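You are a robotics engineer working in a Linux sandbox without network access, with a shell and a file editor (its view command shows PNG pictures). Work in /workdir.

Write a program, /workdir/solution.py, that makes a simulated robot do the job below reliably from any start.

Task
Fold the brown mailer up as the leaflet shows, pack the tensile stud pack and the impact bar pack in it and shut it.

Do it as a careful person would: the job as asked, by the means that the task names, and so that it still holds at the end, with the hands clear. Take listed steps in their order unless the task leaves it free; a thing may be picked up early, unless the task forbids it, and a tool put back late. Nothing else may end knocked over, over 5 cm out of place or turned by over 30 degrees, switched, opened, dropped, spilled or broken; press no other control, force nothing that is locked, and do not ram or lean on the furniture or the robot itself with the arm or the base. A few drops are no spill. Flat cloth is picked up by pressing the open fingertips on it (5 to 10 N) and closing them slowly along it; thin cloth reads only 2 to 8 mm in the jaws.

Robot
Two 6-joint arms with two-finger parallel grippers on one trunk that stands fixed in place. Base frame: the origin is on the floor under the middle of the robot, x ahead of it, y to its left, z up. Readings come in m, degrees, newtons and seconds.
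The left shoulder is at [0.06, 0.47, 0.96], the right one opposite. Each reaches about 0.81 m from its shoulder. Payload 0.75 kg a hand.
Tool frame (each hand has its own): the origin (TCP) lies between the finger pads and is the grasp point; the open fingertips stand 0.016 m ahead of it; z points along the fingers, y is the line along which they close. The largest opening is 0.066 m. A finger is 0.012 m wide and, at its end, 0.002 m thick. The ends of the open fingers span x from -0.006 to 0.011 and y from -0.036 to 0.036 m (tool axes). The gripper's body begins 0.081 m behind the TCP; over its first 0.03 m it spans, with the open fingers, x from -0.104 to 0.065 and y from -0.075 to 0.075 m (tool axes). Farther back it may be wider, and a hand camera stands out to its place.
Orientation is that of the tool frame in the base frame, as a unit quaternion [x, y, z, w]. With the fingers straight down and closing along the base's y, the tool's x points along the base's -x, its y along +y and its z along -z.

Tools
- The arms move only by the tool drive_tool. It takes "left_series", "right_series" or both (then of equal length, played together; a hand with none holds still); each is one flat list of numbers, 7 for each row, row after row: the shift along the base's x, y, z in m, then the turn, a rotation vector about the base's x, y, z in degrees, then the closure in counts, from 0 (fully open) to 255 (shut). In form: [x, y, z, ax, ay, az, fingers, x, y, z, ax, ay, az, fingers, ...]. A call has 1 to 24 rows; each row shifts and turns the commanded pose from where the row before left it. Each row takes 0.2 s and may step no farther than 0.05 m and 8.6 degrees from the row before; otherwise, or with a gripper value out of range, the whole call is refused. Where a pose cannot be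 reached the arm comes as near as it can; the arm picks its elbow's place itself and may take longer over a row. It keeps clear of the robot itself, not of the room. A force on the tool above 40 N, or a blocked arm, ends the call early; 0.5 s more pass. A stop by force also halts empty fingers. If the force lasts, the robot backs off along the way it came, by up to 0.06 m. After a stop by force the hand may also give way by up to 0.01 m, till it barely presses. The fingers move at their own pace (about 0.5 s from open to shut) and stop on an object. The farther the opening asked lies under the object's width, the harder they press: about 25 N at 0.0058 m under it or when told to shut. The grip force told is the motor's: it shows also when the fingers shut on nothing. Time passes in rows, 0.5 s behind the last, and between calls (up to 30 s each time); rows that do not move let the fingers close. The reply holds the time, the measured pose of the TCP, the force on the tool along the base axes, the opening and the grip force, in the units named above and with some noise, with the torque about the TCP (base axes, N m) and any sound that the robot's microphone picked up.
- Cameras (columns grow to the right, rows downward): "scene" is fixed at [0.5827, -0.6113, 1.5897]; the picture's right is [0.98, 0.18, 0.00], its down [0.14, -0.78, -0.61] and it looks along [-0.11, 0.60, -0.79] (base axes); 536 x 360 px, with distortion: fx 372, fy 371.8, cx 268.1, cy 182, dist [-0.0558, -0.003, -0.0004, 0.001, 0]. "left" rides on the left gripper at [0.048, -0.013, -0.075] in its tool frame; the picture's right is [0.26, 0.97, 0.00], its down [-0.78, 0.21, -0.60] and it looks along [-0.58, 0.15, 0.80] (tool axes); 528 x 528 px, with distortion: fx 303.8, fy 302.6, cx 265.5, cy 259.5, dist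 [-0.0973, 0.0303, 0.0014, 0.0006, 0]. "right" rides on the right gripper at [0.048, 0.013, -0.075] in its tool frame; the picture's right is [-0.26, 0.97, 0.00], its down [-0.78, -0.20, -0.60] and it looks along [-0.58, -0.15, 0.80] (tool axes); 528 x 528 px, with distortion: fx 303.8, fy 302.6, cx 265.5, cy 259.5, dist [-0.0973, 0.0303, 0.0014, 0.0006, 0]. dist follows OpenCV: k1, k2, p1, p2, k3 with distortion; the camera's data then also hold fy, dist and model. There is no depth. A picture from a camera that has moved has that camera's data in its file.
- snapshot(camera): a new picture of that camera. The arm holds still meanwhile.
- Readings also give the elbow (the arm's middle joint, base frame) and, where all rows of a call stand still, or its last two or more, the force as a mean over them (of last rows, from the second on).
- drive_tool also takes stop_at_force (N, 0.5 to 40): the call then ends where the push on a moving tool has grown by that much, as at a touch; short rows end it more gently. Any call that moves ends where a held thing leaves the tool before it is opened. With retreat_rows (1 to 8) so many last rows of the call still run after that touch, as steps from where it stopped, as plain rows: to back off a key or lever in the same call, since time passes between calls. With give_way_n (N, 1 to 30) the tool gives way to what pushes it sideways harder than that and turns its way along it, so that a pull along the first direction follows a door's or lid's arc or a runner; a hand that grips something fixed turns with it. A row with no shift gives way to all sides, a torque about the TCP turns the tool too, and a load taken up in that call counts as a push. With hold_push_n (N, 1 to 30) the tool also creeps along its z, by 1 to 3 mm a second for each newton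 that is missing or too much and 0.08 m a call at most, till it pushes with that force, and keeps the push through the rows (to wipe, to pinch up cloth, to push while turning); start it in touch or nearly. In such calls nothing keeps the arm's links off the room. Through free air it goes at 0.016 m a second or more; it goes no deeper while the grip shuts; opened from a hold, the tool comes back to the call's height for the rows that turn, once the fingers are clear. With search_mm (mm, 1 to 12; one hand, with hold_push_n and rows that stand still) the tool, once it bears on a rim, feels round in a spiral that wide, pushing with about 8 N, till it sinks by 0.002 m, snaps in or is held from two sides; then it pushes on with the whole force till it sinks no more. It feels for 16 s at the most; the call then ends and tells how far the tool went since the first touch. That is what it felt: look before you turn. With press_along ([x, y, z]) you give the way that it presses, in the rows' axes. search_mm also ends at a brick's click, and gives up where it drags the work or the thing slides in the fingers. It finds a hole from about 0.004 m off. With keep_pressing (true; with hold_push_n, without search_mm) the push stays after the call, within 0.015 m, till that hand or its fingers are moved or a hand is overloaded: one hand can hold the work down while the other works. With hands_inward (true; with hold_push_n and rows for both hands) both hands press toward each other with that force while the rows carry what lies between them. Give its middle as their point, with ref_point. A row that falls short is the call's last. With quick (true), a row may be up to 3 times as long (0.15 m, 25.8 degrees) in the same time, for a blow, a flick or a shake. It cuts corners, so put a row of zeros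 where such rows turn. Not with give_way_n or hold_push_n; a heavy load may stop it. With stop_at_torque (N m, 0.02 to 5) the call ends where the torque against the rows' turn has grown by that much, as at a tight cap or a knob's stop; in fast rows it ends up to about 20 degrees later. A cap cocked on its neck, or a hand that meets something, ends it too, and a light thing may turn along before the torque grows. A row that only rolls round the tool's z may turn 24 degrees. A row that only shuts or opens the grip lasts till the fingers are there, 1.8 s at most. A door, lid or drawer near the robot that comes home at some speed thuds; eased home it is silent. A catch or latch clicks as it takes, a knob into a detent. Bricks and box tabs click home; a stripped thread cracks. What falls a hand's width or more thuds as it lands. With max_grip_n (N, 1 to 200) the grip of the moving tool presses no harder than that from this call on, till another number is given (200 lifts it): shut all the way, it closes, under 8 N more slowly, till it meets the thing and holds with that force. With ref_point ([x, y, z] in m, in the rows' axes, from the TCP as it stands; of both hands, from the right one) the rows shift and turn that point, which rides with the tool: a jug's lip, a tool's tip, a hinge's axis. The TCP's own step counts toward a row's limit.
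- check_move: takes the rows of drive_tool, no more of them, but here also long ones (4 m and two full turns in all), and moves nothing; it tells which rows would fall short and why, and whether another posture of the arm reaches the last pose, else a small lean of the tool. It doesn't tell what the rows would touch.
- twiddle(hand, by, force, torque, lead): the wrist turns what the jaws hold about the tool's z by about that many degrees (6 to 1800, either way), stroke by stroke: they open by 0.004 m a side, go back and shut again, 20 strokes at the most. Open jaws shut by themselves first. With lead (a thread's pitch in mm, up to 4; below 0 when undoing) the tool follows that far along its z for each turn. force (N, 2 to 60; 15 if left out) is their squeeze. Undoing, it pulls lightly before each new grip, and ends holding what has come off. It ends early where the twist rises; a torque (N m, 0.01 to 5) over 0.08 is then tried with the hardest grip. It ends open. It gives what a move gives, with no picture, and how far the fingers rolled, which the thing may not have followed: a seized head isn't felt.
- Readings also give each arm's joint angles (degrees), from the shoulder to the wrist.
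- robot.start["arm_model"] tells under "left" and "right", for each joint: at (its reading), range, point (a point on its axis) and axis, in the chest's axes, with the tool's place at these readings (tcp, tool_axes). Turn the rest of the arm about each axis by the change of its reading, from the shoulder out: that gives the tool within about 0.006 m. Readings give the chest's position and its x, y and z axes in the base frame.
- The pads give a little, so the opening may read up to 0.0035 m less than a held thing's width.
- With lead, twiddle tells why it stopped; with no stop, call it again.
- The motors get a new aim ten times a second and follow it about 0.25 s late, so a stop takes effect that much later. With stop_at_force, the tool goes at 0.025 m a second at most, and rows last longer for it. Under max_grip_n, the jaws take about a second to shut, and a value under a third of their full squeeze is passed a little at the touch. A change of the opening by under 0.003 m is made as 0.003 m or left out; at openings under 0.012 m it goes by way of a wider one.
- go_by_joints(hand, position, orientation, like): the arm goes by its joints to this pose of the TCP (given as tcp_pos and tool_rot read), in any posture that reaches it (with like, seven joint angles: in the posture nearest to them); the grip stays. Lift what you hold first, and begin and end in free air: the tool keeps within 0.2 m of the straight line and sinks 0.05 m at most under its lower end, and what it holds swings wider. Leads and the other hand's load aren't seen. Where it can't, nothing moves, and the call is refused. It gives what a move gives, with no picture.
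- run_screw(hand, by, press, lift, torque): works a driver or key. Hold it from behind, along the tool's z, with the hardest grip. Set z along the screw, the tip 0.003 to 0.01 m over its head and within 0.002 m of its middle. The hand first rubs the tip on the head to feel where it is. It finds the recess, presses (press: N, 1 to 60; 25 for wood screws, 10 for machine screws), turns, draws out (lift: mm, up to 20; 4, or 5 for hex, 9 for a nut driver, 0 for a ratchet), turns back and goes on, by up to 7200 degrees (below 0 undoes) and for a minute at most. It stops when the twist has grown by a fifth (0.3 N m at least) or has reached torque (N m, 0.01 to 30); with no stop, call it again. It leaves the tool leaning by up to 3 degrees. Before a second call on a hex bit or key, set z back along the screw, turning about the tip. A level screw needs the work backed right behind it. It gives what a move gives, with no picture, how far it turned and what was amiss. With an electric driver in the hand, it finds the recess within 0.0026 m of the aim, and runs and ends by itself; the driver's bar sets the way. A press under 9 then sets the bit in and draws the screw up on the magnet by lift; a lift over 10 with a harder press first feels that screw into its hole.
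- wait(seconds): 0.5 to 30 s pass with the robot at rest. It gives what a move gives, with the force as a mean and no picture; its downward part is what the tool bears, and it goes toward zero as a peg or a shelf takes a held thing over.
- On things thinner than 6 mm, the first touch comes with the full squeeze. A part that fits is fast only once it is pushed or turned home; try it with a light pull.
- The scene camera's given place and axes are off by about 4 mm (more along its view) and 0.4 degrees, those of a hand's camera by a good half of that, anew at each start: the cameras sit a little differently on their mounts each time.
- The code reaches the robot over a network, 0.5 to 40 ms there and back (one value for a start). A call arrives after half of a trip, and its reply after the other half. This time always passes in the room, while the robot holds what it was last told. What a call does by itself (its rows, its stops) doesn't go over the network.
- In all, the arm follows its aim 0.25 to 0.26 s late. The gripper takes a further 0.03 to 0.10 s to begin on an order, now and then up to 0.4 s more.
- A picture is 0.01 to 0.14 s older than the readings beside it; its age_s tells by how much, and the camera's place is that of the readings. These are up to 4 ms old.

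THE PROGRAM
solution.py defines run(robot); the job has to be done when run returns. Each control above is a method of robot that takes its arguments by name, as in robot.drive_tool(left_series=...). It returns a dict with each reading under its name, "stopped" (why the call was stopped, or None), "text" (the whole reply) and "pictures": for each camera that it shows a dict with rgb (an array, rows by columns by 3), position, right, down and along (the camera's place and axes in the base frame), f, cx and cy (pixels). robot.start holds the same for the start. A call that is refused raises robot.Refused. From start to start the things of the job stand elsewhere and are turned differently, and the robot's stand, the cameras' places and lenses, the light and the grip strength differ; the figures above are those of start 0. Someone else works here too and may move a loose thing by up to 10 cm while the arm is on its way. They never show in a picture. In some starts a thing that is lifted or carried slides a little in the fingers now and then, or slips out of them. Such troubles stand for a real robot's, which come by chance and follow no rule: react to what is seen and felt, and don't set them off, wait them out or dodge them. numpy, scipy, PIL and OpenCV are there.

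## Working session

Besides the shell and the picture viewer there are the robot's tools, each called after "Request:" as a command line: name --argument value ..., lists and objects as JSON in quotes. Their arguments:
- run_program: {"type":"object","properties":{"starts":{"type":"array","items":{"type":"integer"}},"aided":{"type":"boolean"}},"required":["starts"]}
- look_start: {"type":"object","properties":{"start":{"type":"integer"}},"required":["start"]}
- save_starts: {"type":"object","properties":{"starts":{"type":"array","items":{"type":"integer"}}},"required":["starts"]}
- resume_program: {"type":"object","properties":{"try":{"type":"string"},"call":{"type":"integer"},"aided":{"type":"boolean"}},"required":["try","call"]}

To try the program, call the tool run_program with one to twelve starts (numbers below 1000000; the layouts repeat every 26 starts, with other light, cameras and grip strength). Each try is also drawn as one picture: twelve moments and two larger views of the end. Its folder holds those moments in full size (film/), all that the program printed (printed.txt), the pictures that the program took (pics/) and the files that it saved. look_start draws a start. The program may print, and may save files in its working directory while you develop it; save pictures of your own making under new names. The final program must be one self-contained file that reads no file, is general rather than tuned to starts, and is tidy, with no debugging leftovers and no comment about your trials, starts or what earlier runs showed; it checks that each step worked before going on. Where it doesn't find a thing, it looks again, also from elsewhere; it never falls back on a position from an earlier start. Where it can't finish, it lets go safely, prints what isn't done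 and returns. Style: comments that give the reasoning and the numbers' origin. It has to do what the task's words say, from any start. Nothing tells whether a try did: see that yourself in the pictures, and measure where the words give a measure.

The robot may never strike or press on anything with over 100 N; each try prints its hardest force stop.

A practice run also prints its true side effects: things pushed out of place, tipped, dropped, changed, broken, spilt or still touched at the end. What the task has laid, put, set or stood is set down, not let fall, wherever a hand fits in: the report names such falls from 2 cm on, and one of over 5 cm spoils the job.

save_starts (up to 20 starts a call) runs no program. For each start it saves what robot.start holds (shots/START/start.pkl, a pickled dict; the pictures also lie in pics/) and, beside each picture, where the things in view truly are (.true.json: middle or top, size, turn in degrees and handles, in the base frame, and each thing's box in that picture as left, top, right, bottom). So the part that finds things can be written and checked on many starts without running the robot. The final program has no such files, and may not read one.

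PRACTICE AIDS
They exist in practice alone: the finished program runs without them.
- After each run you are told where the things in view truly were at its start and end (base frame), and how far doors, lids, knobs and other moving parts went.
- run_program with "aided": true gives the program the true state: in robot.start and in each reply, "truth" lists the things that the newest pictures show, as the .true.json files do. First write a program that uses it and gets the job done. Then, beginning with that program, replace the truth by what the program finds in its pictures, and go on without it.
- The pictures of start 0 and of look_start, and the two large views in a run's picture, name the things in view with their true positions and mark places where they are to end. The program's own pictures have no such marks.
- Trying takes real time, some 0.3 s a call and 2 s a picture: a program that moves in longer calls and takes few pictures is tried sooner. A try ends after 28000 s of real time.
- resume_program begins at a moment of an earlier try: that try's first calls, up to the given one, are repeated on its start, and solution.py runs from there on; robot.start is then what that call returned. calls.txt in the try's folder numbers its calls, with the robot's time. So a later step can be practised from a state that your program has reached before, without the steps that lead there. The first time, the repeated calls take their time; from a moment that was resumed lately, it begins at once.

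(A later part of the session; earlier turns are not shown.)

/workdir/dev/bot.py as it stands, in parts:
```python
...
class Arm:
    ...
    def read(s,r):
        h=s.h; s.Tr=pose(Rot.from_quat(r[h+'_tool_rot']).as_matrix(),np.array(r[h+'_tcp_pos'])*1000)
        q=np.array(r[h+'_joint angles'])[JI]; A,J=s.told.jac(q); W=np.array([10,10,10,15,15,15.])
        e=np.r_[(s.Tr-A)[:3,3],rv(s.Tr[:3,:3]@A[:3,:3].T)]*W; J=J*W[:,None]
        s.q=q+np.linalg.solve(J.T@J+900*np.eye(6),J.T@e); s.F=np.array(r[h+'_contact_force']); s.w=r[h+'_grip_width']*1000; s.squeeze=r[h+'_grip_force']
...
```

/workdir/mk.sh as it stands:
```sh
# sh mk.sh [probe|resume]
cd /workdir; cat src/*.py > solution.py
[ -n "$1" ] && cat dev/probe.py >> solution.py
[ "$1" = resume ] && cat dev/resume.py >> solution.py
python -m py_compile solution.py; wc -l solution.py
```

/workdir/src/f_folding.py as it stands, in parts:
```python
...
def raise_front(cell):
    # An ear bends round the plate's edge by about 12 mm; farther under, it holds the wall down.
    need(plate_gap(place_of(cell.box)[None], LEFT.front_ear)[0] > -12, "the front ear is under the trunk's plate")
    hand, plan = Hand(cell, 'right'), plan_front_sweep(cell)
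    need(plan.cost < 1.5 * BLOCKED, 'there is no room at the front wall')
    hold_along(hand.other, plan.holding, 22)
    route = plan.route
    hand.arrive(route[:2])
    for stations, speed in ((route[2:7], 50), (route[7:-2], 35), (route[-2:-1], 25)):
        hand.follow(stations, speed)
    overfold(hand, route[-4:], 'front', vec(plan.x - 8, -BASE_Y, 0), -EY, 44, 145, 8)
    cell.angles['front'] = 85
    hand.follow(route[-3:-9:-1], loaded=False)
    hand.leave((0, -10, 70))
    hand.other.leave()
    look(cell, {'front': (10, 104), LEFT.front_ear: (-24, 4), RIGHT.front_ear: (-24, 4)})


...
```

```bash
cd /workdir && python - <<'E'
p='src/f_folding.py'; s=open(p).read()
old="    # An ear bends round the plate's edge by about 12 mm; farther under, it holds the wall down.\n"
assert old in s
open(p,'w').write(s.replace(old,"    # The ear can give way by some 12 mm. Farther under the plate, it holds the wall down.\n"))
E
rm -rf old/src16; cp -r src old/src16; sh mk.sh probe; awk 'length>120' src/*.py | wc -l
```

```text
3664 solution.py
0
```

Request:
run_program --starts '[408,434,460,486,512,538,336,263,265,267,276,277]' --aided false

```text
start 408: the program ran to its end; ended at 1766 s after 865 calls; force stops 0; side effects: none; picture: runs/122_start408/film.png
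truly, at the start (base frame, m): brown mailer middle [0.246, 0.156, 0.741], turned -45.0 degrees; tensile stud pack middle [0.561, -0.071, 0.756], turned -127.0 degrees; brown mailer inside top [0.249, 0.159, 0.743], turned -45.0 degrees; impact bar pack middle [0.484, -0.013, 0.756], turned -127.0 degrees; brown mailer right inner wall middle [0.383, 0.02, 0.741], turned to 0.0 degrees (shut 90.0, open 0.0); brown mailer right front ear middle [0.27, 0.006, 0.741], turned to -0.0 degrees (shut 90.0, open 0.0); brown mailer right wall top middle [0.36, 0.043, 0.741], turned to 0.0 degrees (shut 90.0, open 0.0); brown mailer right outer wall middle [0.337, 0.066, 0.741], turned to 0.0 degrees (shut 90.0, open 0.0); brown mailer back wall middle [0.31, 0.221, 0.741], turned to -0.0 degrees (shut 90.0, open 0.0); brown mailer lid middle [0.373, 0.284, 0.741], turned to -0.0 degrees (shut 90.0, open 0.0); brown mailer right lid wing middle [0.451, 0.208, 0.741], turned to 0.0 degrees (shut 90.0, open 0.0); brown mailer right back ear middle [0.396, 0.134, 0.741], turned to 0.0 degrees (shut 90.0, open 0.0); dispatch board middle [0.523, -0.042, 0.744], turned -127.0 degrees; brown mailer tuck flap middle [0.434, 0.345, 0.741], turned to -0.0 degrees (shut 90.0, open 0.0); brown mailer left lid wing middle [0.297, 0.362, 0.741], turned to 0.0 degrees (shut 90.0, open 0.0); brown mailer left back ear middle [0.223, 0.306, 0.741], turned to 0.0 degrees (shut 90.0, open 0.0)
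truly, at the end (base frame, m): brown mailer middle [0.27, 0.171, 0.742], turned -92.0 degrees; tensile stud pack middle [0.606, -0.234, 0.748], turned -120.0 degrees; brown mailer inside top [0.274, 0.17, 0.743], turned -92.0 degrees; impact bar pack middle [0.53, -0.204, 0.748], turned 179.0 degrees; brown mailer right inner wall middle [0.264, -0.022, 0.742], turned to 0.1 degrees (shut 90.0, open 0.0); brown mailer right wall top middle [0.265, 0.01, 0.742], turned to 0.2 degrees (shut 90.0, open 0.0); brown mailer right back ear middle [0.345, 0.074, 0.777], turned to 92.1 degrees (shut 90.0, open 0.0); brown mailer right outer wall middle [0.266, 0.043, 0.742], turned to -0.0 degrees (shut 90.0, open 0.0); brown mailer right lid wing middle [0.444, 0.056, 0.762], turned to 0.9 degrees (shut 90.0, open 0.0); brown mailer left back ear middle [0.362, 0.29, 0.751], turned to -0.2 degrees (shut 90.0, open 0.0); dispatch board middle [0.543, -0.057, 0.744], turned -127.0 degrees; brown mailer right front ear middle [0.226, 0.076, 0.775], turned to 88.5 degrees (shut 90.0, open 0.0); brown mailer left lid wing middle [0.451, 0.274, 0.761], turned to -1.3 degrees (shut 90.0, open 0.0); brown mailer left front ear middle [0.203, 0.295, 0.768], turned to -7.4 degrees (shut 90.0, open 0.0); brown mailer back wall middle [0.359, 0.168, 0.752], turned to 21.0 degrees (shut 90.0, open 0.0); brown mailer left outer wall middle [0.274, 0.299, 0.742], turned to -0.0 degrees (shut 90.0, open 0.0)
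truly, parts that move: brown mailer right inner wall turns from 90 (shut) to 0 (open) degrees: 0 at the start, 0 to 0.9 on the way, 0.1 at the end; brown mailer right front ear turns from 90 (shut) to 0 (open) degrees: -0 at the start, -26.4 to 148.3 on the way, 88.5 at the end; brown mailer right wall top turns from 90 (shut) to 0 (open) degrees: 0 at the start, -0.9 to 0.2 on the way, 0.2 at the end; brown mailer right outer wall turns from 90 (shut) to 0 (open) degrees: 0 at the start, -0.1 to 0.3 on the way, -0 at the end; brown mailer back wall turns from 90 (shut) to 0 (open) degrees: -0 at the start, -0 to 141.9 on the way, 21 at the end; brown mailer lid turns from 90 (shut) to 0 (open) degrees: -0 at the start, -58.4 to 13.1 on the way, -22.1 at the end; brown mailer right lid wing turns from 90 (shut) to 0 (open) degrees: 0 at the start, 0 to 1.1 on the way, 0.9 at the end; brown mailer right back ear turns from 90 (shut) to 0 (open) degrees: 0 at the start, -14.9 to 154.1 on the way, 92.1 at the end
Stopped: there is no room for the left hand. Not done: fold the left ears in; roll the right wall in; roll the left wall in; pack the tensile stud pack; pack the impact bar pack; fold the wings in; tuck the flap in; shut the lid.

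start 434: the program ran to its end; ended at 1953 s after 1017 calls; force stops 0; side effects: none; picture: runs/122_start434/film.png
truly, at the start (base frame, m): brown mailer middle [0.246, 0.156, 0.741], turned -45.0 degrees; tensile stud pack middle [0.561, -0.071, 0.756], turned -127.0 degrees; brown mailer inside top [0.249, 0.159, 0.743], turned -45.0 degrees; impact bar pack middle [0.484, -0.013, 0.756], turned -127.0 degrees; brown mailer right front ear middle [0.27, 0.006, 0.741], turned to -0.0 degrees (shut 90.0, open 0.0); brown mailer back wall middle [0.31, 0.221, 0.741], turned to -0.0 degrees (shut 90.0, open 0.0); brown mailer lid middle [0.373, 0.284, 0.741], turned to -0.0 degrees (shut 90.0, open 0.0); brown mailer right lid wing middle [0.451, 0.208, 0.741], turned to 0.0 degrees (shut 90.0, open 0.0); brown mailer right back ear middle [0.396, 0.134, 0.741], turned to 0.0 degrees (shut 90.0, open 0.0); brown mailer right inner wall middle [0.383, 0.02, 0.741], turned to 0.0 degrees (shut 90.0, open 0.0); brown mailer right wall top middle [0.36, 0.043, 0.741], turned to 0.0 degrees (shut 90.0, open 0.0); brown mailer right outer wall middle [0.337, 0.066, 0.741], turned to 0.0 degrees (shut 90.0, open 0.0); brown mailer tuck flap middle [0.434, 0.345, 0.741], turned to -0.0 degrees (shut 90.0, open 0.0); brown mailer left lid wing middle [0.297, 0.362, 0.741], turned to 0.0 degrees (shut 90.0, open 0.0); brown mailer left back ear middle [0.223, 0.306, 0.741], turned to 0.0 degrees (shut 90.0, open 0.0); brown mailer front wall middle [0.182, 0.091, 0.741], turned to 0.0 degrees (shut 90.0, open 0.0)
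truly, at the end (base frame, m): brown mailer left wall top middle [0.353, 0.158, 0.801], turned to 80.8 degrees (shut 90.0, open 0.0); brown mailer left outer wall middle [0.353, 0.162, 0.771], turned to 89.6 degrees (shut 90.0, open 0.0); brown mailer left lid wing middle [0.353, 0.151, 0.776], turned to 89.0 degrees (shut 90.0, open 0.0); brown mailer left inner wall middle [0.353, 0.155, 0.773], turned to 98.4 degrees (shut 90.0, open 0.0); brown mailer lid middle [0.354, 0.063, 0.798], turned to 90.9 degrees (shut 90.0, open 0.0); brown mailer front wall middle [0.292, 0.063, 0.771], turned to 89.1 degrees (shut 90.0, open 0.0); brown mailer tuck flap middle [0.295, 0.063, 0.77], turned to 88.6 degrees (shut 90.0, open 0.0); brown mailer back wall middle [0.415, 0.064, 0.771], turned to 91.3 degrees (shut 90.0, open 0.0); brown mailer right wall top middle [0.355, -0.032, 0.801], turned to 81.1 degrees (shut 90.0, open 0.0); mailer leaflet middle [0.574, 0.489, 0.873], turned -33.0 degrees; brown mailer right outer wall middle [0.355, -0.035, 0.771], turned to 89.6 degrees (shut 90.0, open 0.0); brown mailer right inner wall middle [0.355, -0.028, 0.773], turned to 98.1 degrees (shut 90.0, open 0.0); brown mailer right lid wing middle [0.354, -0.024, 0.776], turned to 89.0 degrees (shut 90.0, open 0.0); dispatch board middle [0.548, -0.036, 0.744], turned -129.0 degrees
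truly, parts that move: brown mailer right front ear turns from 90 (shut) to 0 (open) degrees: -0 at the start, -25.8 to 151.3 on the way, 89.5 at the end; brown mailer back wall turns from 90 (shut) to 0 (open) degrees: -0 at the start, -0 to 146.9 on the way, 91.3 at the end; brown mailer lid turns from 90 (shut) to 0 (open) degrees: -0 at the start, -43.6 to 91 on the way, 90.9 at the end; brown mailer right lid wing turns from 90 (shut) to 0 (open) degrees: 0 at the start, -2.5 to 91.3 on the way, 89 at the end; brown mailer right back ear turns from 90 (shut) to 0 (open) degrees: 0 at the start, -27.9 to 154.8 on the way, 89.6 at the end; brown mailer right inner wall turns from 90 (shut) to 0 (open) degrees: 0 at the start, 0 to 109.9 on the way, 98.1 at the end; brown mailer right wall top turns from 90 (shut) to 0 (open) degrees: 0 at the start, 0 to 98 on the way, 81.1 at the end; brown mailer right outer wall turns from 90 (shut) to 0 (open) degrees: 0 at the start, -4 to 91.5 on the way, 89.6 at the end
The mailer is folded, packed and shut.

start 460: the program ran to its end; ended at 1907 s after 938 calls; force stops 0; side effects: none; picture: runs/122_start460/film.png
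truly, at the start (base frame, m): brown mailer middle [0.246, 0.156, 0.741], turned -45.0 degrees; tensile stud pack middle [0.561, -0.071, 0.756], turned -127.0 degrees; brown mailer inside top [0.249, 0.159, 0.743], turned -45.0 degrees; impact bar pack middle [0.484, -0.013, 0.756], turned -127.0 degrees; brown mailer tuck flap middle [0.434, 0.345, 0.741], turned to -0.0 degrees (shut 90.0, open 0.0); brown mailer lid middle [0.373, 0.284, 0.741], turned to -0.0 degrees (shut 90.0, open 0.0); brown mailer right lid wing middle [0.451, 0.208, 0.741], turned to 0.0 degrees (shut 90.0, open 0.0); mailer leaflet middle [0.574, 0.489, 0.873], turned -33.0 degrees; brown mailer back wall middle [0.31, 0.221, 0.741], turned to -0.0 degrees (shut 90.0, open 0.0); brown mailer left lid wing middle [0.297, 0.362, 0.741], turned to 0.0 degrees (shut 90.0, open 0.0); brown mailer right back ear middle [0.396, 0.134, 0.741], turned to 0.0 degrees (shut 90.0, open 0.0); brown mailer left back ear middle [0.223, 0.306, 0.741], turned to 0.0 degrees (shut 90.0, open 0.0); brown mailer right outer wall middle [0.337, 0.066, 0.741], turned to 0.0 degrees (shut 90.0, open 0.0); brown mailer right wall top middle [0.36, 0.043, 0.741], turned to 0.0 degrees (shut 90.0, open 0.0); brown mailer left outer wall middle [0.155, 0.246, 0.741], turned to 0.0 degrees (shut 90.0, open 0.0); brown mailer right inner wall middle [0.383, 0.02, 0.741], turned to 0.0 degrees (shut 90.0, open 0.0)
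truly, at the end (base frame, m): brown mailer left wall top middle [0.36, 0.14, 0.801], turned to 80.0 degrees (shut 90.0, open 0.0); brown mailer left outer wall middle [0.36, 0.143, 0.771], turned to 89.6 degrees (shut 90.0, open 0.0); brown mailer left lid wing middle [0.36, 0.132, 0.776], turned to 89.0 degrees (shut 90.0, open 0.0); brown mailer left inner wall middle [0.36, 0.136, 0.773], turned to 99.2 degrees (shut 90.0, open 0.0); brown mailer lid middle [0.36, 0.044, 0.798], turned to 90.9 degrees (shut 90.0, open 0.0); brown mailer right wall top middle [0.359, -0.051, 0.801], turned to 80.2 degrees (shut 90.0, open 0.0); brown mailer front wall middle [0.298, 0.045, 0.771], turned to 89.1 degrees (shut 90.0, open 0.0); brown mailer right outer wall middle [0.359, -0.054, 0.771], turned to 89.6 degrees (shut 90.0, open 0.0); brown mailer right inner wall middle [0.359, -0.047, 0.773], turned to 99.0 degrees (shut 90.0, open 0.0); mailer leaflet middle [0.574, 0.489, 0.873], turned -33.0 degrees; brown mailer back wall middle [0.42, 0.044, 0.771], turned to 91.3 degrees (shut 90.0, open 0.0); dispatch board middle [0.557, -0.056, 0.744], turned -128.0 degrees
truly, parts that move: brown mailer tuck flap turns from 90 (shut) to 0 (open) degrees: -0 at the start, -0.9 to 126.8 on the way, 88.7 at the end; brown mailer lid turns from 90 (shut) to 0 (open) degrees: -0 at the start, -60.6 to 90.9 on the way, 90.9 at the end; brown mailer right lid wing turns from 90 (shut) to 0 (open) degrees: 0 at the start, 0 to 92.1 on the way, 89 at the end; brown mailer back wall turns from 90 (shut) to 0 (open) degrees: -0 at the start, -0 to 143.1 on the way, 91.3 at the end; brown mailer left lid wing turns from 90 (shut) to 0 (open) degrees: 0 at the start, -7.5 to 92.6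 on the way, 89 at the end; brown mailer right back ear turns from 90 (shut) to 0 (open) degrees: 0 at the start, -19.2 to 151.1 on the way, 89.6 at the end; brown mailer left back ear turns from 90 (shut) to 0 (open) degrees: 0 at the start, -19.2 to 151.4 on the way, 89.6 at the end; brown mailer right outer wall turns from 90 (shut) to 0 (open) degrees: 0 at the start, 0 to 90.4 on the way, 89.6 at the end
The mailer is folded, packed and shut.

start 486: the program ran to its end; ended at 1883 s after 945 calls; force stops 0; side effects: none; picture: runs/122_start486/film.png
truly, at the start (base frame, m): brown mailer middle [0.246, 0.156, 0.741], turned -45.0 degrees; tensile stud pack middle [0.561, -0.071, 0.756], turned -127.0 degrees; brown mailer inside top [0.249, 0.159, 0.743], turned -45.0 degrees; impact bar pack middle [0.484, -0.013, 0.756], turned -127.0 degrees; brown mailer tuck flap middle [0.434, 0.345, 0.741], turned to -0.0 degrees (shut 90.0, open 0.0); brown mailer right lid wing middle [0.451, 0.208, 0.741], turned to 0.0 degrees (shut 90.0, open 0.0); brown mailer lid middle [0.373, 0.284, 0.741], turned to -0.0 degrees (shut 90.0, open 0.0); mailer leaflet middle [0.574, 0.489, 0.873], turned -33.0 degrees; brown mailer right inner wall middle [0.383, 0.02, 0.741], turned to 0.0 degrees (shut 90.0, open 0.0); brown mailer right wall top middle [0.36, 0.043, 0.741], turned to 0.0 degrees (shut 90.0, open 0.0); brown mailer right front ear middle [0.27, 0.006, 0.741], turned to -0.0 degrees (shut 90.0, open 0.0); brown mailer right outer wall middle [0.337, 0.066, 0.741], turned to 0.0 degrees (shut 90.0, open 0.0); brown mailer back wall middle [0.31, 0.221, 0.741], turned to -0.0 degrees (shut 90.0, open 0.0); brown mailer left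 lid wing middle [0.297, 0.362, 0.741], turned to 0.0 degrees (shut 90.0, open 0.0); brown mailer right back ear middle [0.396, 0.134, 0.741], turned to 0.0 degrees (shut 90.0, open 0.0); dispatch board middle [0.523, -0.042, 0.744], turned -127.0 degrees
truly, at the end (base frame, m): brown mailer left wall top middle [0.351, 0.158, 0.801], turned to 79.7 degrees (shut 90.0, open 0.0); brown mailer left outer wall middle [0.351, 0.161, 0.771], turned to 89.6 degrees (shut 90.0, open 0.0); brown mailer left lid wing middle [0.351, 0.15, 0.776], turned to 89.0 degrees (shut 90.0, open 0.0); brown mailer left inner wall middle [0.351, 0.154, 0.773], turned to 99.5 degrees (shut 90.0, open 0.0); brown mailer lid middle [0.353, 0.063, 0.798], turned to 90.9 degrees (shut 90.0, open 0.0); brown mailer front wall middle [0.29, 0.062, 0.771], turned to 89.1 degrees (shut 90.0, open 0.0); brown mailer back wall middle [0.413, 0.064, 0.771], turned to 91.3 degrees (shut 90.0, open 0.0); brown mailer right wall top middle [0.354, -0.032, 0.801], turned to 80.2 degrees (shut 90.0, open 0.0); mailer leaflet middle [0.574, 0.489, 0.873], turned -33.0 degrees; brown mailer right outer wall middle [0.354, -0.035, 0.771], turned to 89.6 degrees (shut 90.0, open 0.0); brown mailer right inner wall middle [0.354, -0.028, 0.773], turned to 99.0 degrees (shut 90.0, open 0.0); dispatch board middle [0.558, -0.047, 0.744], turned -130.0 degrees
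truly, parts that move: brown mailer tuck flap turns from 90 (shut) to 0 (open) degrees: -0 at the start, -0 to 126.1 on the way, 88.7 at the end; brown mailer right lid wing turns from 90 (shut) to 0 (open) degrees: 0 at the start, -1.4 to 89.9 on the way, 88.9 at the end; brown mailer lid turns from 90 (shut) to 0 (open) degrees: -0 at the start, -40 to 90.9 on the way, 90.9 at the end; brown mailer right inner wall turns from 90 (shut) to 0 (open) degrees: 0 at the start, 0 to 110 on the way, 99 at the end; brown mailer right wall top turns from 90 (shut) to 0 (open) degrees: 0 at the start, 0 to 98.1 on the way, 80.2 at the end; brown mailer right front ear turns from 90 (shut) to 0 (open) degrees: -0 at the start, -30 to 149.6 on the way, 89.5 at the end; brown mailer right outer wall turns from 90 (shut) to 0 (open) degrees: 0 at the start, -3.2 to 90.7 on the way, 89.6 at the end; brown mailer back wall turns from 90 (shut) to 0 (open) degrees: -0 at the start, -0 to 145.6 on the way, 91.3 at the end
The mailer is folded, packed and shut.

start 512: the program ran to its end; ended at 2054 s after 1057 calls; force stops 0; side effects: none; picture: runs/122_start512/film.png
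truly, at the start (base frame, m): brown mailer middle [0.246, 0.156, 0.741], turned -45.0 degrees; tensile stud pack middle [0.561, -0.071, 0.756], turned -127.0 degrees; brown mailer inside top [0.249, 0.159, 0.743], turned -45.0 degrees; impact bar pack middle [0.484, -0.013, 0.756], turned -127.0 degrees; brown mailer right inner wall middle [0.383, 0.02, 0.741], turned to 0.0 degrees (shut 90.0, open 0.0); brown mailer right wall top middle [0.36, 0.043, 0.741], turned to 0.0 degrees (shut 90.0, open 0.0); brown mailer right front ear middle [0.27, 0.006, 0.741], turned to -0.0 degrees (shut 90.0, open 0.0); brown mailer right outer wall middle [0.337, 0.066, 0.741], turned to 0.0 degrees (shut 90.0, open 0.0); dispatch board middle [0.523, -0.042, 0.744], turned -127.0 degrees; brown mailer right back ear middle [0.396, 0.134, 0.741], turned to 0.0 degrees (shut 90.0, open 0.0); brown mailer lid middle [0.373, 0.284, 0.741], turned to -0.0 degrees (shut 90.0, open 0.0); brown mailer back wall middle [0.31, 0.221, 0.741], turned to -0.0 degrees (shut 90.0, open 0.0); brown mailer left lid wing middle [0.297, 0.362, 0.741], turned to 0.0 degrees (shut 90.0, open 0.0); brown mailer tuck flap middle [0.434, 0.345, 0.741], turned to -0.0 degrees (shut 90.0, open 0.0); brown mailer front wall middle [0.182, 0.091, 0.741], turned to 0.0 degrees (shut 90.0, open 0.0); brown mailer left back ear middle [0.223, 0.306, 0.741], turned to 0.0 degrees (shut 90.0, open 0.0)
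truly, at the end (base frame, m): brown mailer left wall top middle [0.331, 0.159, 0.801], turned to 81.2 degrees (shut 90.0, open 0.0); brown mailer left outer wall middle [0.33, 0.162, 0.771], turned to 89.6 degrees (shut 90.0, open 0.0); brown mailer left lid wing middle [0.332, 0.152, 0.776], turned to 89.0 degrees (shut 90.0, open 0.0); brown mailer left inner wall middle [0.332, 0.156, 0.773], turned to 98.0 degrees (shut 90.0, open 0.0); brown mailer lid middle [0.351, 0.066, 0.798], turned to 90.9 degrees (shut 90.0, open 0.0); brown mailer back wall middle [0.411, 0.079, 0.771], turned to 91.3 degrees (shut 90.0, open 0.0); brown mailer tuck flap middle [0.293, 0.054, 0.77], turned to 88.6 degrees (shut 90.0, open 0.0); brown mailer front wall middle [0.29, 0.053, 0.771], turned to 89.1 degrees (shut 90.0, open 0.0); brown mailer right wall top middle [0.371, -0.027, 0.801], turned to 80.1 degrees (shut 90.0, open 0.0); mailer leaflet middle [0.574, 0.489, 0.873], turned -33.0 degrees; brown mailer right outer wall middle [0.372, -0.03, 0.771], turned to 89.6 degrees (shut 90.0, open 0.0); brown mailer right inner wall middle [0.37, -0.023, 0.773], turned to 99.1 degrees (shut 90.0, open 0.0); dispatch board middle [0.563, -0.059, 0.744], turned -128.0 degrees
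truly, parts that move: brown mailer right inner wall turns from 90 (shut) to 0 (open) degrees: 0 at the start, 0 to 109.5 on the way, 99.1 at the end; brown mailer right wall top turns from 90 (shut) to 0 (open) degrees: 0 at the start, 0 to 98.2 on the way, 80.1 at the end; brown mailer right front ear turns from 90 (shut) to 0 (open) degrees: -0 at the start, -26.3 to 151.2 on the way, 89.5 at the end; brown mailer right outer wall turns from 90 (shut) to 0 (open) degrees: 0 at the start, -2.6 to 90.4 on the way, 89.6 at the end; brown mailer right back ear turns from 90 (shut) to 0 (open) degrees: 0 at the start, -25.1 to 151.4 on the way, 89.6 at the end; brown mailer lid turns from 90 (shut) to 0 (open) degrees: -0 at the start, -62.4 to 90.9 on the way, 90.9 at the end; brown mailer back wall turns from 90 (shut) to 0 (open) degrees: -0 at the start, -0 to 145.2 on the way, 91.3 at the end; brown mailer left lid wing turns from 90 (shut) to 0 (open) degrees: 0 at the start, -2 to 91 on the way, 89 at the end
The mailer is folded, packed and shut.

start 538: the program ran to its end; ended at 2243 s after 1235 calls; force stops 0; side effects: none; picture: runs/122_start538/film.png
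truly, at the start (base frame, m): brown mailer middle [0.246, 0.156, 0.741], turned -45.0 degrees; tensile stud pack middle [0.561, -0.071, 0.756], turned -127.0 degrees; brown mailer inside top [0.249, 0.159, 0.743], turned -45.0 degrees; impact bar pack middle [0.484, -0.013, 0.756], turned -127.0 degrees; mailer leaflet middle [0.573, 0.489, 0.873], turned -33.0 degrees; brown mailer tuck flap middle [0.434, 0.345, 0.741], turned to -0.0 degrees (shut 90.0, open 0.0); brown mailer lid middle [0.373, 0.284, 0.741], turned to -0.0 degrees (shut 90.0, open 0.0); brown mailer right lid wing middle [0.451, 0.209, 0.741], turned to 0.0 degrees (shut 90.0, open 0.0); brown mailer left lid wing middle [0.297, 0.362, 0.741], turned to 0.0 degrees (shut 90.0, open 0.0); brown mailer back wall middle [0.31, 0.221, 0.741], turned to -0.0 degrees (shut 90.0, open 0.0); brown mailer right back ear middle [0.396, 0.134, 0.741], turned to 0.0 degrees (shut 90.0, open 0.0); brown mailer left back ear middle [0.222, 0.306, 0.741], turned to 0.0 degrees (shut 90.0, open 0.0); brown mailer right outer wall middle [0.337, 0.066, 0.741], turned to 0.0 degrees (shut 90.0, open 0.0); brown mailer left outer wall middle [0.155, 0.246, 0.741], turned to 0.0 degrees (shut 90.0, open 0.0); brown mailer right wall top middle [0.36, 0.043, 0.741], turned to 0.0 degrees (shut 90.0, open 0.0)
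truly, at the end (base frame, m): brown mailer middle [0.355, 0.03, 0.741], turned -89.0 degrees; tensile stud pack middle [0.604, -0.236, 0.748], turned -120.0 degrees; brown mailer inside top [0.359, 0.03, 0.743], turned -89.0 degrees; impact bar pack middle [0.528, -0.205, 0.748], turned -180.0 degrees; brown mailer right wall top middle [0.358, -0.104, 0.791], turned to 45.7 degrees (shut 90.0, open 0.0); brown mailer left lid wing middle [0.472, 0.142, 0.846], turned to -1.1 degrees (shut 90.0, open 0.0); brown mailer right inner wall middle [0.357, -0.076, 0.804], turned to 63.6 degrees (shut 90.0, open 0.0); brown mailer right lid wing middle [0.476, -0.076, 0.846], turned to -0.1 degrees (shut 90.0, open 0.0); brown mailer left inner wall middle [0.351, 0.223, 0.743], turned to 0.7 degrees (shut 90.0, open 0.0); brown mailer right outer wall middle [0.358, -0.086, 0.765], turned to 51.9 degrees (shut 90.0, open 0.0); brown mailer left wall top middle [0.351, 0.191, 0.742], turned to 0.6 degrees (shut 90.0, open 0.0); brown mailer right back ear middle [0.404, -0.066, 0.778], turned to 85.4 degrees (shut 90.0, open 0.0); brown mailer right front ear middle [0.32, -0.066, 0.772], turned to 89.4 degrees (shut 90.0, open 0.0); brown mailer left back ear middle [0.399, 0.128, 0.778], turned to 86.4 degrees (shut 90.0, open 0.0); brown mailer left outer wall middle [0.352, 0.158, 0.742], turned to 0.6 degrees (shut 90.0, open 0.0); brown mailer left front ear middle [0.316, 0.123, 0.772], turned to 92.7 degrees (shut 90.0, open 0.0)
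truly, parts that move: brown mailer tuck flap turns from 90 (shut) to 0 (open) degrees: -0 at the start, -0 to 0.9 on the way, 0.7 at the end; brown mailer lid turns from 90 (shut) to 0 (open) degrees: -0 at the start, -30.6 to 13 on the way, -14.5 at the end; brown mailer right lid wing turns from 90 (shut) to 0 (open) degrees: 0 at the start, -0.1 to 0 on the way, -0.1 at the end; brown mailer left lid wing turns from 90 (shut) to 0 (open) degrees: 0 at the start, -7.6 to 7.1 on the way, -1.1 at the end; brown mailer back wall turns from 90 (shut) to 0 (open) degrees: -0 at the start, -0 to 125.3 on the way, 68.6 at the end; brown mailer right back ear turns from 90 (shut) to 0 (open) degrees: 0 at the start, 0 to 149.1 on the way, 85.4 at the end; brown mailer left back ear turns from 90 (shut) to 0 (open) degrees: 0 at the start, -10 to 154.6 on the way, 86.4 at the end; brown mailer right outer wall turns from 90 (shut) to 0 (open) degrees: 0 at the start, -0.1 to 90.4 on the way, 51.9 at the end
Stopped: the side wall has sprung open. Not done: roll the right wall in; roll the left wall in; pack the tensile stud pack; pack the impact bar pack; fold the wings in; tuck the flap in; shut the lid.

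start 336: the program ran to its end; ended at 1735 s after 859 calls; force stops 0; side effects: none; picture: runs/122_start336/film.png
truly, at the start (base frame, m): brown mailer middle [0.301, 0.231, 0.741], turned -28.0 degrees; tensile stud pack middle [0.555, 0.028, 0.756], turned -26.0 degrees; brown mailer inside top [0.303, 0.234, 0.743], turned -28.0 degrees; impact bar pack middle [0.512, -0.058, 0.756], turned -26.0 degrees; brown mailer back wall middle [0.344, 0.311, 0.741], turned to -0.0 degrees (shut 90.0, open 0.0); brown mailer right back ear middle [0.451, 0.253, 0.741], turned to 0.0 degrees (shut 90.0, open 0.0); brown mailer lid middle [0.386, 0.39, 0.741], turned to -0.0 degrees (shut 90.0, open 0.0); brown mailer right lid wing middle [0.483, 0.34, 0.741], turned to 0.0 degrees (shut 90.0, open 0.0); brown mailer right outer wall middle [0.414, 0.171, 0.741], turned to 0.0 degrees (shut 90.0, open 0.0); brown mailer right wall top middle [0.443, 0.155, 0.741], turned to 0.0 degrees (shut 90.0, open 0.0); brown mailer tuck flap middle [0.426, 0.466, 0.741], turned to -0.0 degrees (shut 90.0, open 0.0); brown mailer left back ear middle [0.235, 0.367, 0.741], turned to 0.0 degrees (shut 90.0, open 0.0); brown mailer left lid wing middle [0.291, 0.442, 0.741], turned to 0.0 degrees (shut 90.0, open 0.0); brown mailer right inner wall middle [0.472, 0.14, 0.741], turned to 0.0 degrees (shut 90.0, open 0.0); brown mailer front wall middle [0.259, 0.151, 0.741], turned to 0.0 degrees (shut 90.0, open 0.0); brown mailer left outer wall middle [0.188, 0.291, 0.741], turned to 0.0 degrees (shut 90.0, open 0.0)
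truly, at the end (base frame, m): brown mailer left wall top middle [0.348, 0.167, 0.801], turned to 80.7 degrees (shut 90.0, open 0.0); brown mailer left outer wall middle [0.348, 0.171, 0.771], turned to 89.6 degrees (shut 90.0, open 0.0); brown mailer left lid wing middle [0.349, 0.159, 0.776], turned to 89.0 degrees (shut 90.0, open 0.0); brown mailer left inner wall middle [0.349, 0.163, 0.773], turned to 98.6 degrees (shut 90.0, open 0.0); brown mailer lid middle [0.355, 0.072, 0.798], turned to 91.0 degrees (shut 90.0, open 0.0); brown mailer front wall middle [0.293, 0.068, 0.771], turned to 89.2 degrees (shut 90.0, open 0.0); brown mailer back wall middle [0.415, 0.076, 0.771], turned to 91.2 degrees (shut 90.0, open 0.0); brown mailer right wall top middle [0.361, -0.023, 0.801], turned to 80.2 degrees (shut 90.0, open 0.0); brown mailer right outer wall middle [0.361, -0.026, 0.771], turned to 89.6 degrees (shut 90.0, open 0.0); brown mailer right inner wall middle [0.361, -0.019, 0.773], turned to 99.0 degrees (shut 90.0, open 0.0)
truly, parts that move: brown mailer back wall turns from 90 (shut) to 0 (open) degrees: -0 at the start, -0 to 147.1 on the way, 91.2 at the end; brown mailer right back ear turns from 90 (shut) to 0 (open) degrees: 0 at the start, -27.9 to 151.3 on the way, 89.6 at the end; brown mailer lid turns from 90 (shut) to 0 (open) degrees: -0 at the start, -39.5 to 91 on the way, 91 at the end; brown mailer right lid wing turns from 90 (shut) to 0 (open) degrees: 0 at the start, 0 to 93 on the way, 89 at the end; brown mailer right outer wall turns from 90 (shut) to 0 (open) degrees: 0 at the start, 0 to 90.4 on the way, 89.6 at the end; brown mailer right wall top turns from 90 (shut) to 0 (open) degrees: 0 at the start, -1.7 to 98.1 on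 the way, 80.2 at the end; brown mailer tuck flap turns from 90 (shut) to 0 (open) degrees: -0 at the start, -2.1 to 119.5 on the way, 88.6 at the end; brown mailer left back ear turns from 90 (shut) to 0 (open) degrees: 0 at the start, -27.9 to 152.6 on the way, 89.6 at the end
The mailer is folded, packed and shut.

start 263: the program ran to its end; ended at 1698 s after 823 calls; force stops 0; side effects: none; picture: runs/122_start263/film.png
truly, at the start (base frame, m): brown mailer middle [0.346, 0.182, 0.741], turned -46.0 degrees; tensile stud pack middle [0.524, -0.091, 0.756], turned 135.0 degrees; brown mailer inside top [0.349, 0.185, 0.743], turned -46.0 degrees; impact bar pack middle [0.591, -0.023, 0.756], turned 135.0 degrees; brown mailer left back ear middle [0.327, 0.333, 0.741], turned to 0.0 degrees (shut 90.0, open 0.0); brown mailer back wall middle [0.412, 0.245, 0.741], turned to -0.0 degrees (shut 90.0, open 0.0); brown mailer left lid wing middle [0.403, 0.386, 0.741], turned to 0.0 degrees (shut 90.0, open 0.0); brown mailer lid middle [0.477, 0.306, 0.741], turned to -0.0 degrees (shut 90.0, open 0.0); brown mailer left outer wall middle [0.258, 0.275, 0.741], turned to 0.0 degrees (shut 90.0, open 0.0); brown mailer left wall top middle [0.235, 0.299, 0.741], turned to 0.0 degrees (shut 90.0, open 0.0); brown mailer left inner wall middle [0.213, 0.322, 0.741], turned to 0.0 degrees (shut 90.0, open 0.0); brown mailer tuck flap middle [0.539, 0.365, 0.741], turned to -0.0 degrees (shut 90.0, open 0.0); brown mailer right back ear middle [0.495, 0.155, 0.741], turned to 0.0 degrees (shut 90.0, open 0.0); brown mailer right lid wing middle [0.552, 0.228, 0.741], turned to 0.0 degrees (shut 90.0, open 0.0); brown mailer left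 front ear middle [0.196, 0.209, 0.741], turned to -0.0 degrees (shut 90.0, open 0.0); brown mailer front wall middle [0.28, 0.12, 0.741], turned to 0.0 degrees (shut 90.0, open 0.0)
truly, at the end (base frame, m): brown mailer left wall top middle [0.355, 0.15, 0.801], turned to 80.2 degrees (shut 90.0, open 0.0); brown mailer left outer wall middle [0.354, 0.153, 0.771], turned to 89.6 degrees (shut 90.0, open 0.0); brown mailer left lid wing middle [0.355, 0.142, 0.776], turned to 89.0 degrees (shut 90.0, open 0.0); brown mailer left inner wall middle [0.355, 0.146, 0.773], turned to 99.0 degrees (shut 90.0, open 0.0); brown mailer lid middle [0.365, 0.055, 0.798], turned to 90.9 degrees (shut 90.0, open 0.0); brown mailer right wall top middle [0.375, -0.039, 0.801], turned to 80.2 degrees (shut 90.0, open 0.0); brown mailer front wall middle [0.303, 0.049, 0.771], turned to 89.1 degrees (shut 90.0, open 0.0); brown mailer back wall middle [0.425, 0.062, 0.771], turned to 91.3 degrees (shut 90.0, open 0.0); brown mailer right outer wall middle [0.375, -0.043, 0.771], turned to 89.6 degrees (shut 90.0, open 0.0); brown mailer right inner wall middle [0.375, -0.035, 0.773], turned to 99.0 degrees (shut 90.0, open 0.0); mailer leaflet middle [0.635, 0.531, 0.873], turned -37.0 degrees; dispatch board middle [0.571, -0.058, 0.744], turned 131.0 degrees
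truly, parts that move: brown mailer left back ear turns from 90 (shut) to 0 (open) degrees: 0 at the start, -27.9 to 151.8 on the way, 89.6 at the end; brown mailer back wall turns from 90 (shut) to 0 (open) degrees: -0 at the start, -0 to 147.1 on the way, 91.3 at the end; brown mailer left lid wing turns from 90 (shut) to 0 (open) degrees: 0 at the start, 0 to 92.2 on the way, 89 at the end; brown mailer lid turns from 90 (shut) to 0 (open) degrees: -0 at the start, -39.9 to 90.9 on the way, 90.9 at the end; brown mailer left outer wall turns from 90 (shut) to 0 (open) degrees: 0 at the start, 0 to 90.4 on the way, 89.6 at the end; brown mailer left wall top turns from 90 (shut) to 0 (open) degrees: 0 at the start, -0.1 to 98.2 on the way, 80.2 at the end; brown mailer left inner wall turns from 90 (shut) to 0 (open) degrees: 0 at the start, -0.1 to 110 on the way, 99 at the end; brown mailer tuck flap turns from 90 (shut) to 0 (open) degrees: -0 at the start, -1.4 to 123.8 on the way, 88.7 at the end
The mailer is folded, packed and shut.

start 265: the program ran to its end; ended at 1634 s after 802 calls; force stops 0; side effects: none; picture: runs/122_start265/film.png
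truly, at the start (base frame, m): brown mailer middle [0.304, 0.164, 0.741], turned -46.0 degrees; tensile stud pack middle [0.616, -0.078, 0.756], turned -97.0 degrees; brown mailer inside top [0.307, 0.167, 0.743], turned -46.0 degrees; impact bar pack middle [0.521, -0.067, 0.756], turned -97.0 degrees; brown mailer lid middle [0.435, 0.288, 0.741], turned to -0.0 degrees (shut 90.0, open 0.0); brown mailer tuck flap middle [0.497, 0.347, 0.741], turned to -0.0 degrees (shut 90.0, open 0.0); mailer leaflet middle [0.633, 0.448, 0.873], turned -47.0 degrees; brown mailer left lid wing middle [0.361, 0.368, 0.741], turned to 0.0 degrees (shut 90.0, open 0.0); brown mailer right lid wing middle [0.511, 0.21, 0.741], turned to 0.0 degrees (shut 90.0, open 0.0); brown mailer back wall middle [0.37, 0.227, 0.741], turned to -0.0 degrees (shut 90.0, open 0.0); brown mailer left back ear middle [0.285, 0.314, 0.741], turned to 0.0 degrees (shut 90.0, open 0.0); brown mailer right back ear middle [0.454, 0.137, 0.741], turned to 0.0 degrees (shut 90.0, open 0.0); brown mailer left outer wall middle [0.216, 0.257, 0.741], turned to 0.0 degrees (shut 90.0, open 0.0); brown mailer right outer wall middle [0.392, 0.071, 0.741], turned to 0.0 degrees (shut 90.0, open 0.0); brown mailer left wall top middle [0.194, 0.281, 0.741], turned to 0.0 degrees (shut 90.0, open 0.0); brown mailer right wall top middle [0.415, 0.047, 0.741], turned to 0.0 degrees (shut 90.0, open 0.0)
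truly, at the end (base frame, m): brown mailer left wall top middle [0.358, 0.163, 0.801], turned to 80.7 degrees (shut 90.0, open 0.0); brown mailer left outer wall middle [0.358, 0.166, 0.771], turned to 89.6 degrees (shut 90.0, open 0.0); brown mailer left lid wing middle [0.358, 0.155, 0.776], turned to 89.0 degrees (shut 90.0, open 0.0); brown mailer left inner wall middle [0.358, 0.159, 0.773], turned to 98.5 degrees (shut 90.0, open 0.0); brown mailer lid middle [0.362, 0.068, 0.798], turned to 90.9 degrees (shut 90.0, open 0.0); brown mailer front wall middle [0.3, 0.066, 0.771], turned to 89.1 degrees (shut 90.0, open 0.0); brown mailer tuck flap middle [0.303, 0.066, 0.77], turned to 88.6 degrees (shut 90.0, open 0.0); brown mailer back wall middle [0.422, 0.07, 0.771], turned to 91.3 degrees (shut 90.0, open 0.0); brown mailer right wall top middle [0.365, -0.027, 0.801], turned to 80.4 degrees (shut 90.0, open 0.0); brown mailer right outer wall middle [0.365, -0.031, 0.771], turned to 89.6 degrees (shut 90.0, open 0.0); brown mailer right inner wall middle [0.364, -0.024, 0.773], turned to 98.8 degrees (shut 90.0, open 0.0); mailer leaflet middle [0.633, 0.448, 0.873], turned -47.0 degrees; dispatch board middle [0.569, -0.103, 0.744], turned -93.0 degrees
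truly, parts that move: brown mailer lid turns from 90 (shut) to 0 (open) degrees: -0 at the start, -41.4 to 90.9 on the way, 90.9 at the end; brown mailer tuck flap turns from 90 (shut) to 0 (open) degrees: -0 at the start, -0 to 123.2 on the way, 88.6 at the end; brown mailer left lid wing turns from 90 (shut) to 0 (open) degrees: 0 at the start, -0.1 to 91 on the way, 89 at the end; brown mailer right lid wing turns from 90 (shut) to 0 (open) degrees: 0 at the start, -7.2 to 93.6 on the way, 89 at the end; brown mailer back wall turns from 90 (shut) to 0 (open) degrees: -0 at the start, -0 to 145.6 on the way, 91.3 at the end; brown mailer left back ear turns from 90 (shut) to 0 (open) degrees: 0 at the start, -25.6 to 152.9 on the way, 89.6 at the end; brown mailer right back ear turns from 90 (shut) to 0 (open) degrees: 0 at the start, -25.6 to 150.4 on the way, 89.6 at the end; brown mailer left outer wall turns from 90 (shut) to 0 (open) degrees: 0 at the start, 0 to 90.5 on the way, 89.6 at the end
The mailer is folded, packed and shut.

start 267: the program ran to its end; ended at 1604 s after 812 calls; force stops 0; side effects: none; picture: runs/122_start267/film.png
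truly, at the start (base frame, m): brown mailer middle [0.298, 0.138, 0.741], turned -23.0 degrees; tensile stud pack middle [0.596, -0.137, 0.756], turned -166.0 degrees; brown mailer inside top [0.299, 0.142, 0.743], turned -23.0 degrees; impact bar pack middle [0.573, -0.044, 0.756], turned -166.0 degrees; brown mailer back wall middle [0.333, 0.222, 0.741], turned to -0.0 degrees (shut 90.0, open 0.0); brown mailer right back ear middle [0.445, 0.173, 0.741], turned to 0.0 degrees (shut 90.0, open 0.0); brown mailer right outer wall middle [0.416, 0.088, 0.741], turned to 0.0 degrees (shut 90.0, open 0.0); brown mailer lid middle [0.368, 0.304, 0.741], turned to -0.0 degrees (shut 90.0, open 0.0); brown mailer right lid wing middle [0.469, 0.263, 0.741], turned to 0.0 degrees (shut 90.0, open 0.0); brown mailer right wall top middle [0.446, 0.075, 0.741], turned to 0.0 degrees (shut 90.0, open 0.0); brown mailer right inner wall middle [0.476, 0.063, 0.741], turned to 0.0 degrees (shut 90.0, open 0.0); brown mailer left back ear middle [0.22, 0.268, 0.741], turned to 0.0 degrees (shut 90.0, open 0.0); brown mailer front wall middle [0.262, 0.054, 0.741], turned to 0.0 degrees (shut 90.0, open 0.0); brown mailer right front ear middle [0.375, 0.008, 0.741], turned to -0.0 degrees (shut 90.0, open 0.0); brown mailer left lid wing middle [0.268, 0.348, 0.741], turned to 0.0 degrees (shut 90.0, open 0.0); brown mailer tuck flap middle [0.401, 0.383, 0.741], turned to -0.0 degrees (shut 90.0, open 0.0)
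truly, at the end (base frame, m): brown mailer left wall top middle [0.356, 0.156, 0.801], turned to 80.1 degrees (shut 90.0, open 0.0); brown mailer left outer wall middle [0.356, 0.16, 0.771], turned to 89.6 degrees (shut 90.0, open 0.0); brown mailer left lid wing middle [0.357, 0.149, 0.776], turned to 89.0 degrees (shut 90.0, open 0.0); brown mailer left inner wall middle [0.356, 0.153, 0.773], turned to 99.1 degrees (shut 90.0, open 0.0); brown mailer lid middle [0.366, 0.062, 0.798], turned to 90.9 degrees (shut 90.0, open 0.0); brown mailer right wall top middle [0.375, -0.033, 0.801], turned to 80.3 degrees (shut 90.0, open 0.0); brown mailer front wall middle [0.304, 0.055, 0.771], turned to 89.1 degrees (shut 90.0, open 0.0); brown mailer back wall middle [0.426, 0.068, 0.771], turned to 91.3 degrees (shut 90.0, open 0.0); mailer leaflet middle [0.57, 0.499, 0.873], turned -34.0 degrees; brown mailer right outer wall middle [0.375, -0.036, 0.771], turned to 89.6 degrees (shut 90.0, open 0.0); brown mailer right inner wall middle [0.375, -0.029, 0.773], turned to 98.9 degrees (shut 90.0, open 0.0); dispatch board middle [0.584, -0.09, 0.744], turned -166.0 degrees
truly, parts that move: brown mailer back wall turns from 90 (shut) to 0 (open) degrees: -0 at the start, -0 to 146.2 on the way, 91.3 at the end; brown mailer right back ear turns from 90 (shut) to 0 (open) degrees: 0 at the start, -10.5 to 152.8 on the way, 89.6 at the end; brown mailer right outer wall turns from 90 (shut) to 0 (open) degrees: 0 at the start, 0 to 90.4 on the way, 89.6 at the end; brown mailer lid turns from 90 (shut) to 0 (open) degrees: -0 at the start, -44 to 90.9 on the way, 90.9 at the end; brown mailer right lid wing turns from 90 (shut) to 0 (open) degrees: 0 at the start,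 0 to 91.8 on the way, 89 at the end; brown mailer right wall top turns from 90 (shut) to 0 (open) degrees: 0 at the start, 0 to 98.3 on the way, 80.3 at the end; brown mailer right inner wall turns from 90 (shut) to 0 (open) degrees: 0 at the start, 0 to 109.6 on the way, 98.9 at the end; brown mailer left back ear turns from 90 (shut) to 0 (open) degrees: 0 at the start, -26.3 to 153.1 on the way, 89.6 at the end
The mailer is folded, packed and shut.

start 276: the program ran to its end; ended at 1768 s after 872 calls; force stops 0; side effects: none; picture: runs/122_start276/film.png
truly, at the start (base frame, m): brown mailer middle [0.27, 0.146, 0.741], turned -34.0 degrees; tensile stud pack middle [0.482, -0.089, 0.756], turned 135.0 degrees; brown mailer inside top [0.272, 0.15, 0.743], turned -34.0 degrees; impact bar pack middle [0.55, -0.02, 0.756], turned 135.0 degrees; brown mailer back wall middle [0.321, 0.222, 0.741], turned to -0.0 degrees (shut 90.0, open 0.0); brown mailer right back ear middle [0.421, 0.152, 0.741], turned to 0.0 degrees (shut 90.0, open 0.0); brown mailer lid middle [0.371, 0.295, 0.741], turned to -0.0 degrees (shut 90.0, open 0.0); brown mailer right lid wing middle [0.462, 0.235, 0.741], turned to 0.0 degrees (shut 90.0, open 0.0); brown mailer right outer wall middle [0.376, 0.074, 0.741], turned to 0.0 degrees (shut 90.0, open 0.0); brown mailer right wall top middle [0.403, 0.056, 0.741], turned to 0.0 degrees (shut 90.0, open 0.0); brown mailer right inner wall middle [0.43, 0.038, 0.741], turned to 0.0 degrees (shut 90.0, open 0.0); brown mailer left back ear middle [0.219, 0.289, 0.741], turned to 0.0 degrees (shut 90.0, open 0.0); brown mailer tuck flap middle [0.419, 0.366, 0.741], turned to -0.0 degrees (shut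 90.0, open 0.0); brown mailer left lid wing middle [0.282, 0.358, 0.741], turned to 0.0 degrees (shut 90.0, open 0.0); brown mailer front wall middle [0.219, 0.071, 0.741], turned to 0.0 degrees (shut 90.0, open 0.0); brown mailer right front ear middle [0.32, 0.003, 0.741], turned to -0.0 degrees (shut 90.0, open 0.0)
truly, at the end (base frame, m): brown mailer left wall top middle [0.359, 0.138, 0.801], turned to 80.0 degrees (shut 90.0, open 0.0); brown mailer left outer wall middle [0.359, 0.142, 0.771], turned to 89.6 degrees (shut 90.0, open 0.0); brown mailer left lid wing middle [0.359, 0.131, 0.776], turned to 89.0 degrees (shut 90.0, open 0.0); brown mailer left inner wall middle [0.359, 0.135, 0.773], turned to 99.2 degrees (shut 90.0, open 0.0); brown mailer right wall top middle [0.372, -0.052, 0.801], turned to 80.4 degrees (shut 90.0, open 0.0); brown mailer lid middle [0.366, 0.043, 0.798], turned to 91.0 degrees (shut 90.0, open 0.0); brown mailer right outer wall middle [0.372, -0.055, 0.771], turned to 89.6 degrees (shut 90.0, open 0.0); brown mailer right inner wall middle [0.372, -0.048, 0.773], turned to 98.8 degrees (shut 90.0, open 0.0); brown mailer front wall middle [0.304, 0.039, 0.771], turned to 89.2 degrees (shut 90.0, open 0.0); brown mailer back wall middle [0.426, 0.048, 0.771], turned to 91.2 degrees (shut 90.0, open 0.0); mailer leaflet middle [0.582, 0.541, 0.873], turned -27.0 degrees; dispatch board middle [0.545, -0.076, 0.744], turned 142.0 degrees
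truly, parts that move: brown mailer back wall turns from 90 (shut) to 0 (open) degrees: -0 at the start, -0 to 146.7 on the way, 91.2 at the end; brown mailer right back ear turns from 90 (shut) to 0 (open) degrees: 0 at the start, -27.9 to 150.2 on the way, 89.6 at the end; brown mailer lid turns from 90 (shut) to 0 (open) degrees: -0 at the start, -42.6 to 91 on the way, 91 at the end; brown mailer right lid wing turns from 90 (shut) to 0 (open) degrees: 0 at the start, -5.4 to 89.7 on the way, 89 at the end; brown mailer right outer wall turns from 90 (shut) to 0 (open) degrees: 0 at the start, -4.8 to 90.4 on the way, 89.6 at the end; brown mailer right wall top turns from 90 (shut) to 0 (open) degrees: 0 at the start, 0 to 98.4 on the way, 80.4 at the end; brown mailer right inner wall turns from 90 (shut) to 0 (open) degrees: 0 at the start, 0 to 110.2 on the way, 98.8 at the end; brown mailer left back ear turns from 90 (shut) to 0 (open) degrees: 0 at the start, -29.6 to 151.3 on the way, 89.6 at the end
The mailer is folded, packed and shut.

start 277: the program ran to its end; ended at 1622 s after 796 calls; force stops 0; side effects: none; picture: runs/122_start277/film.png
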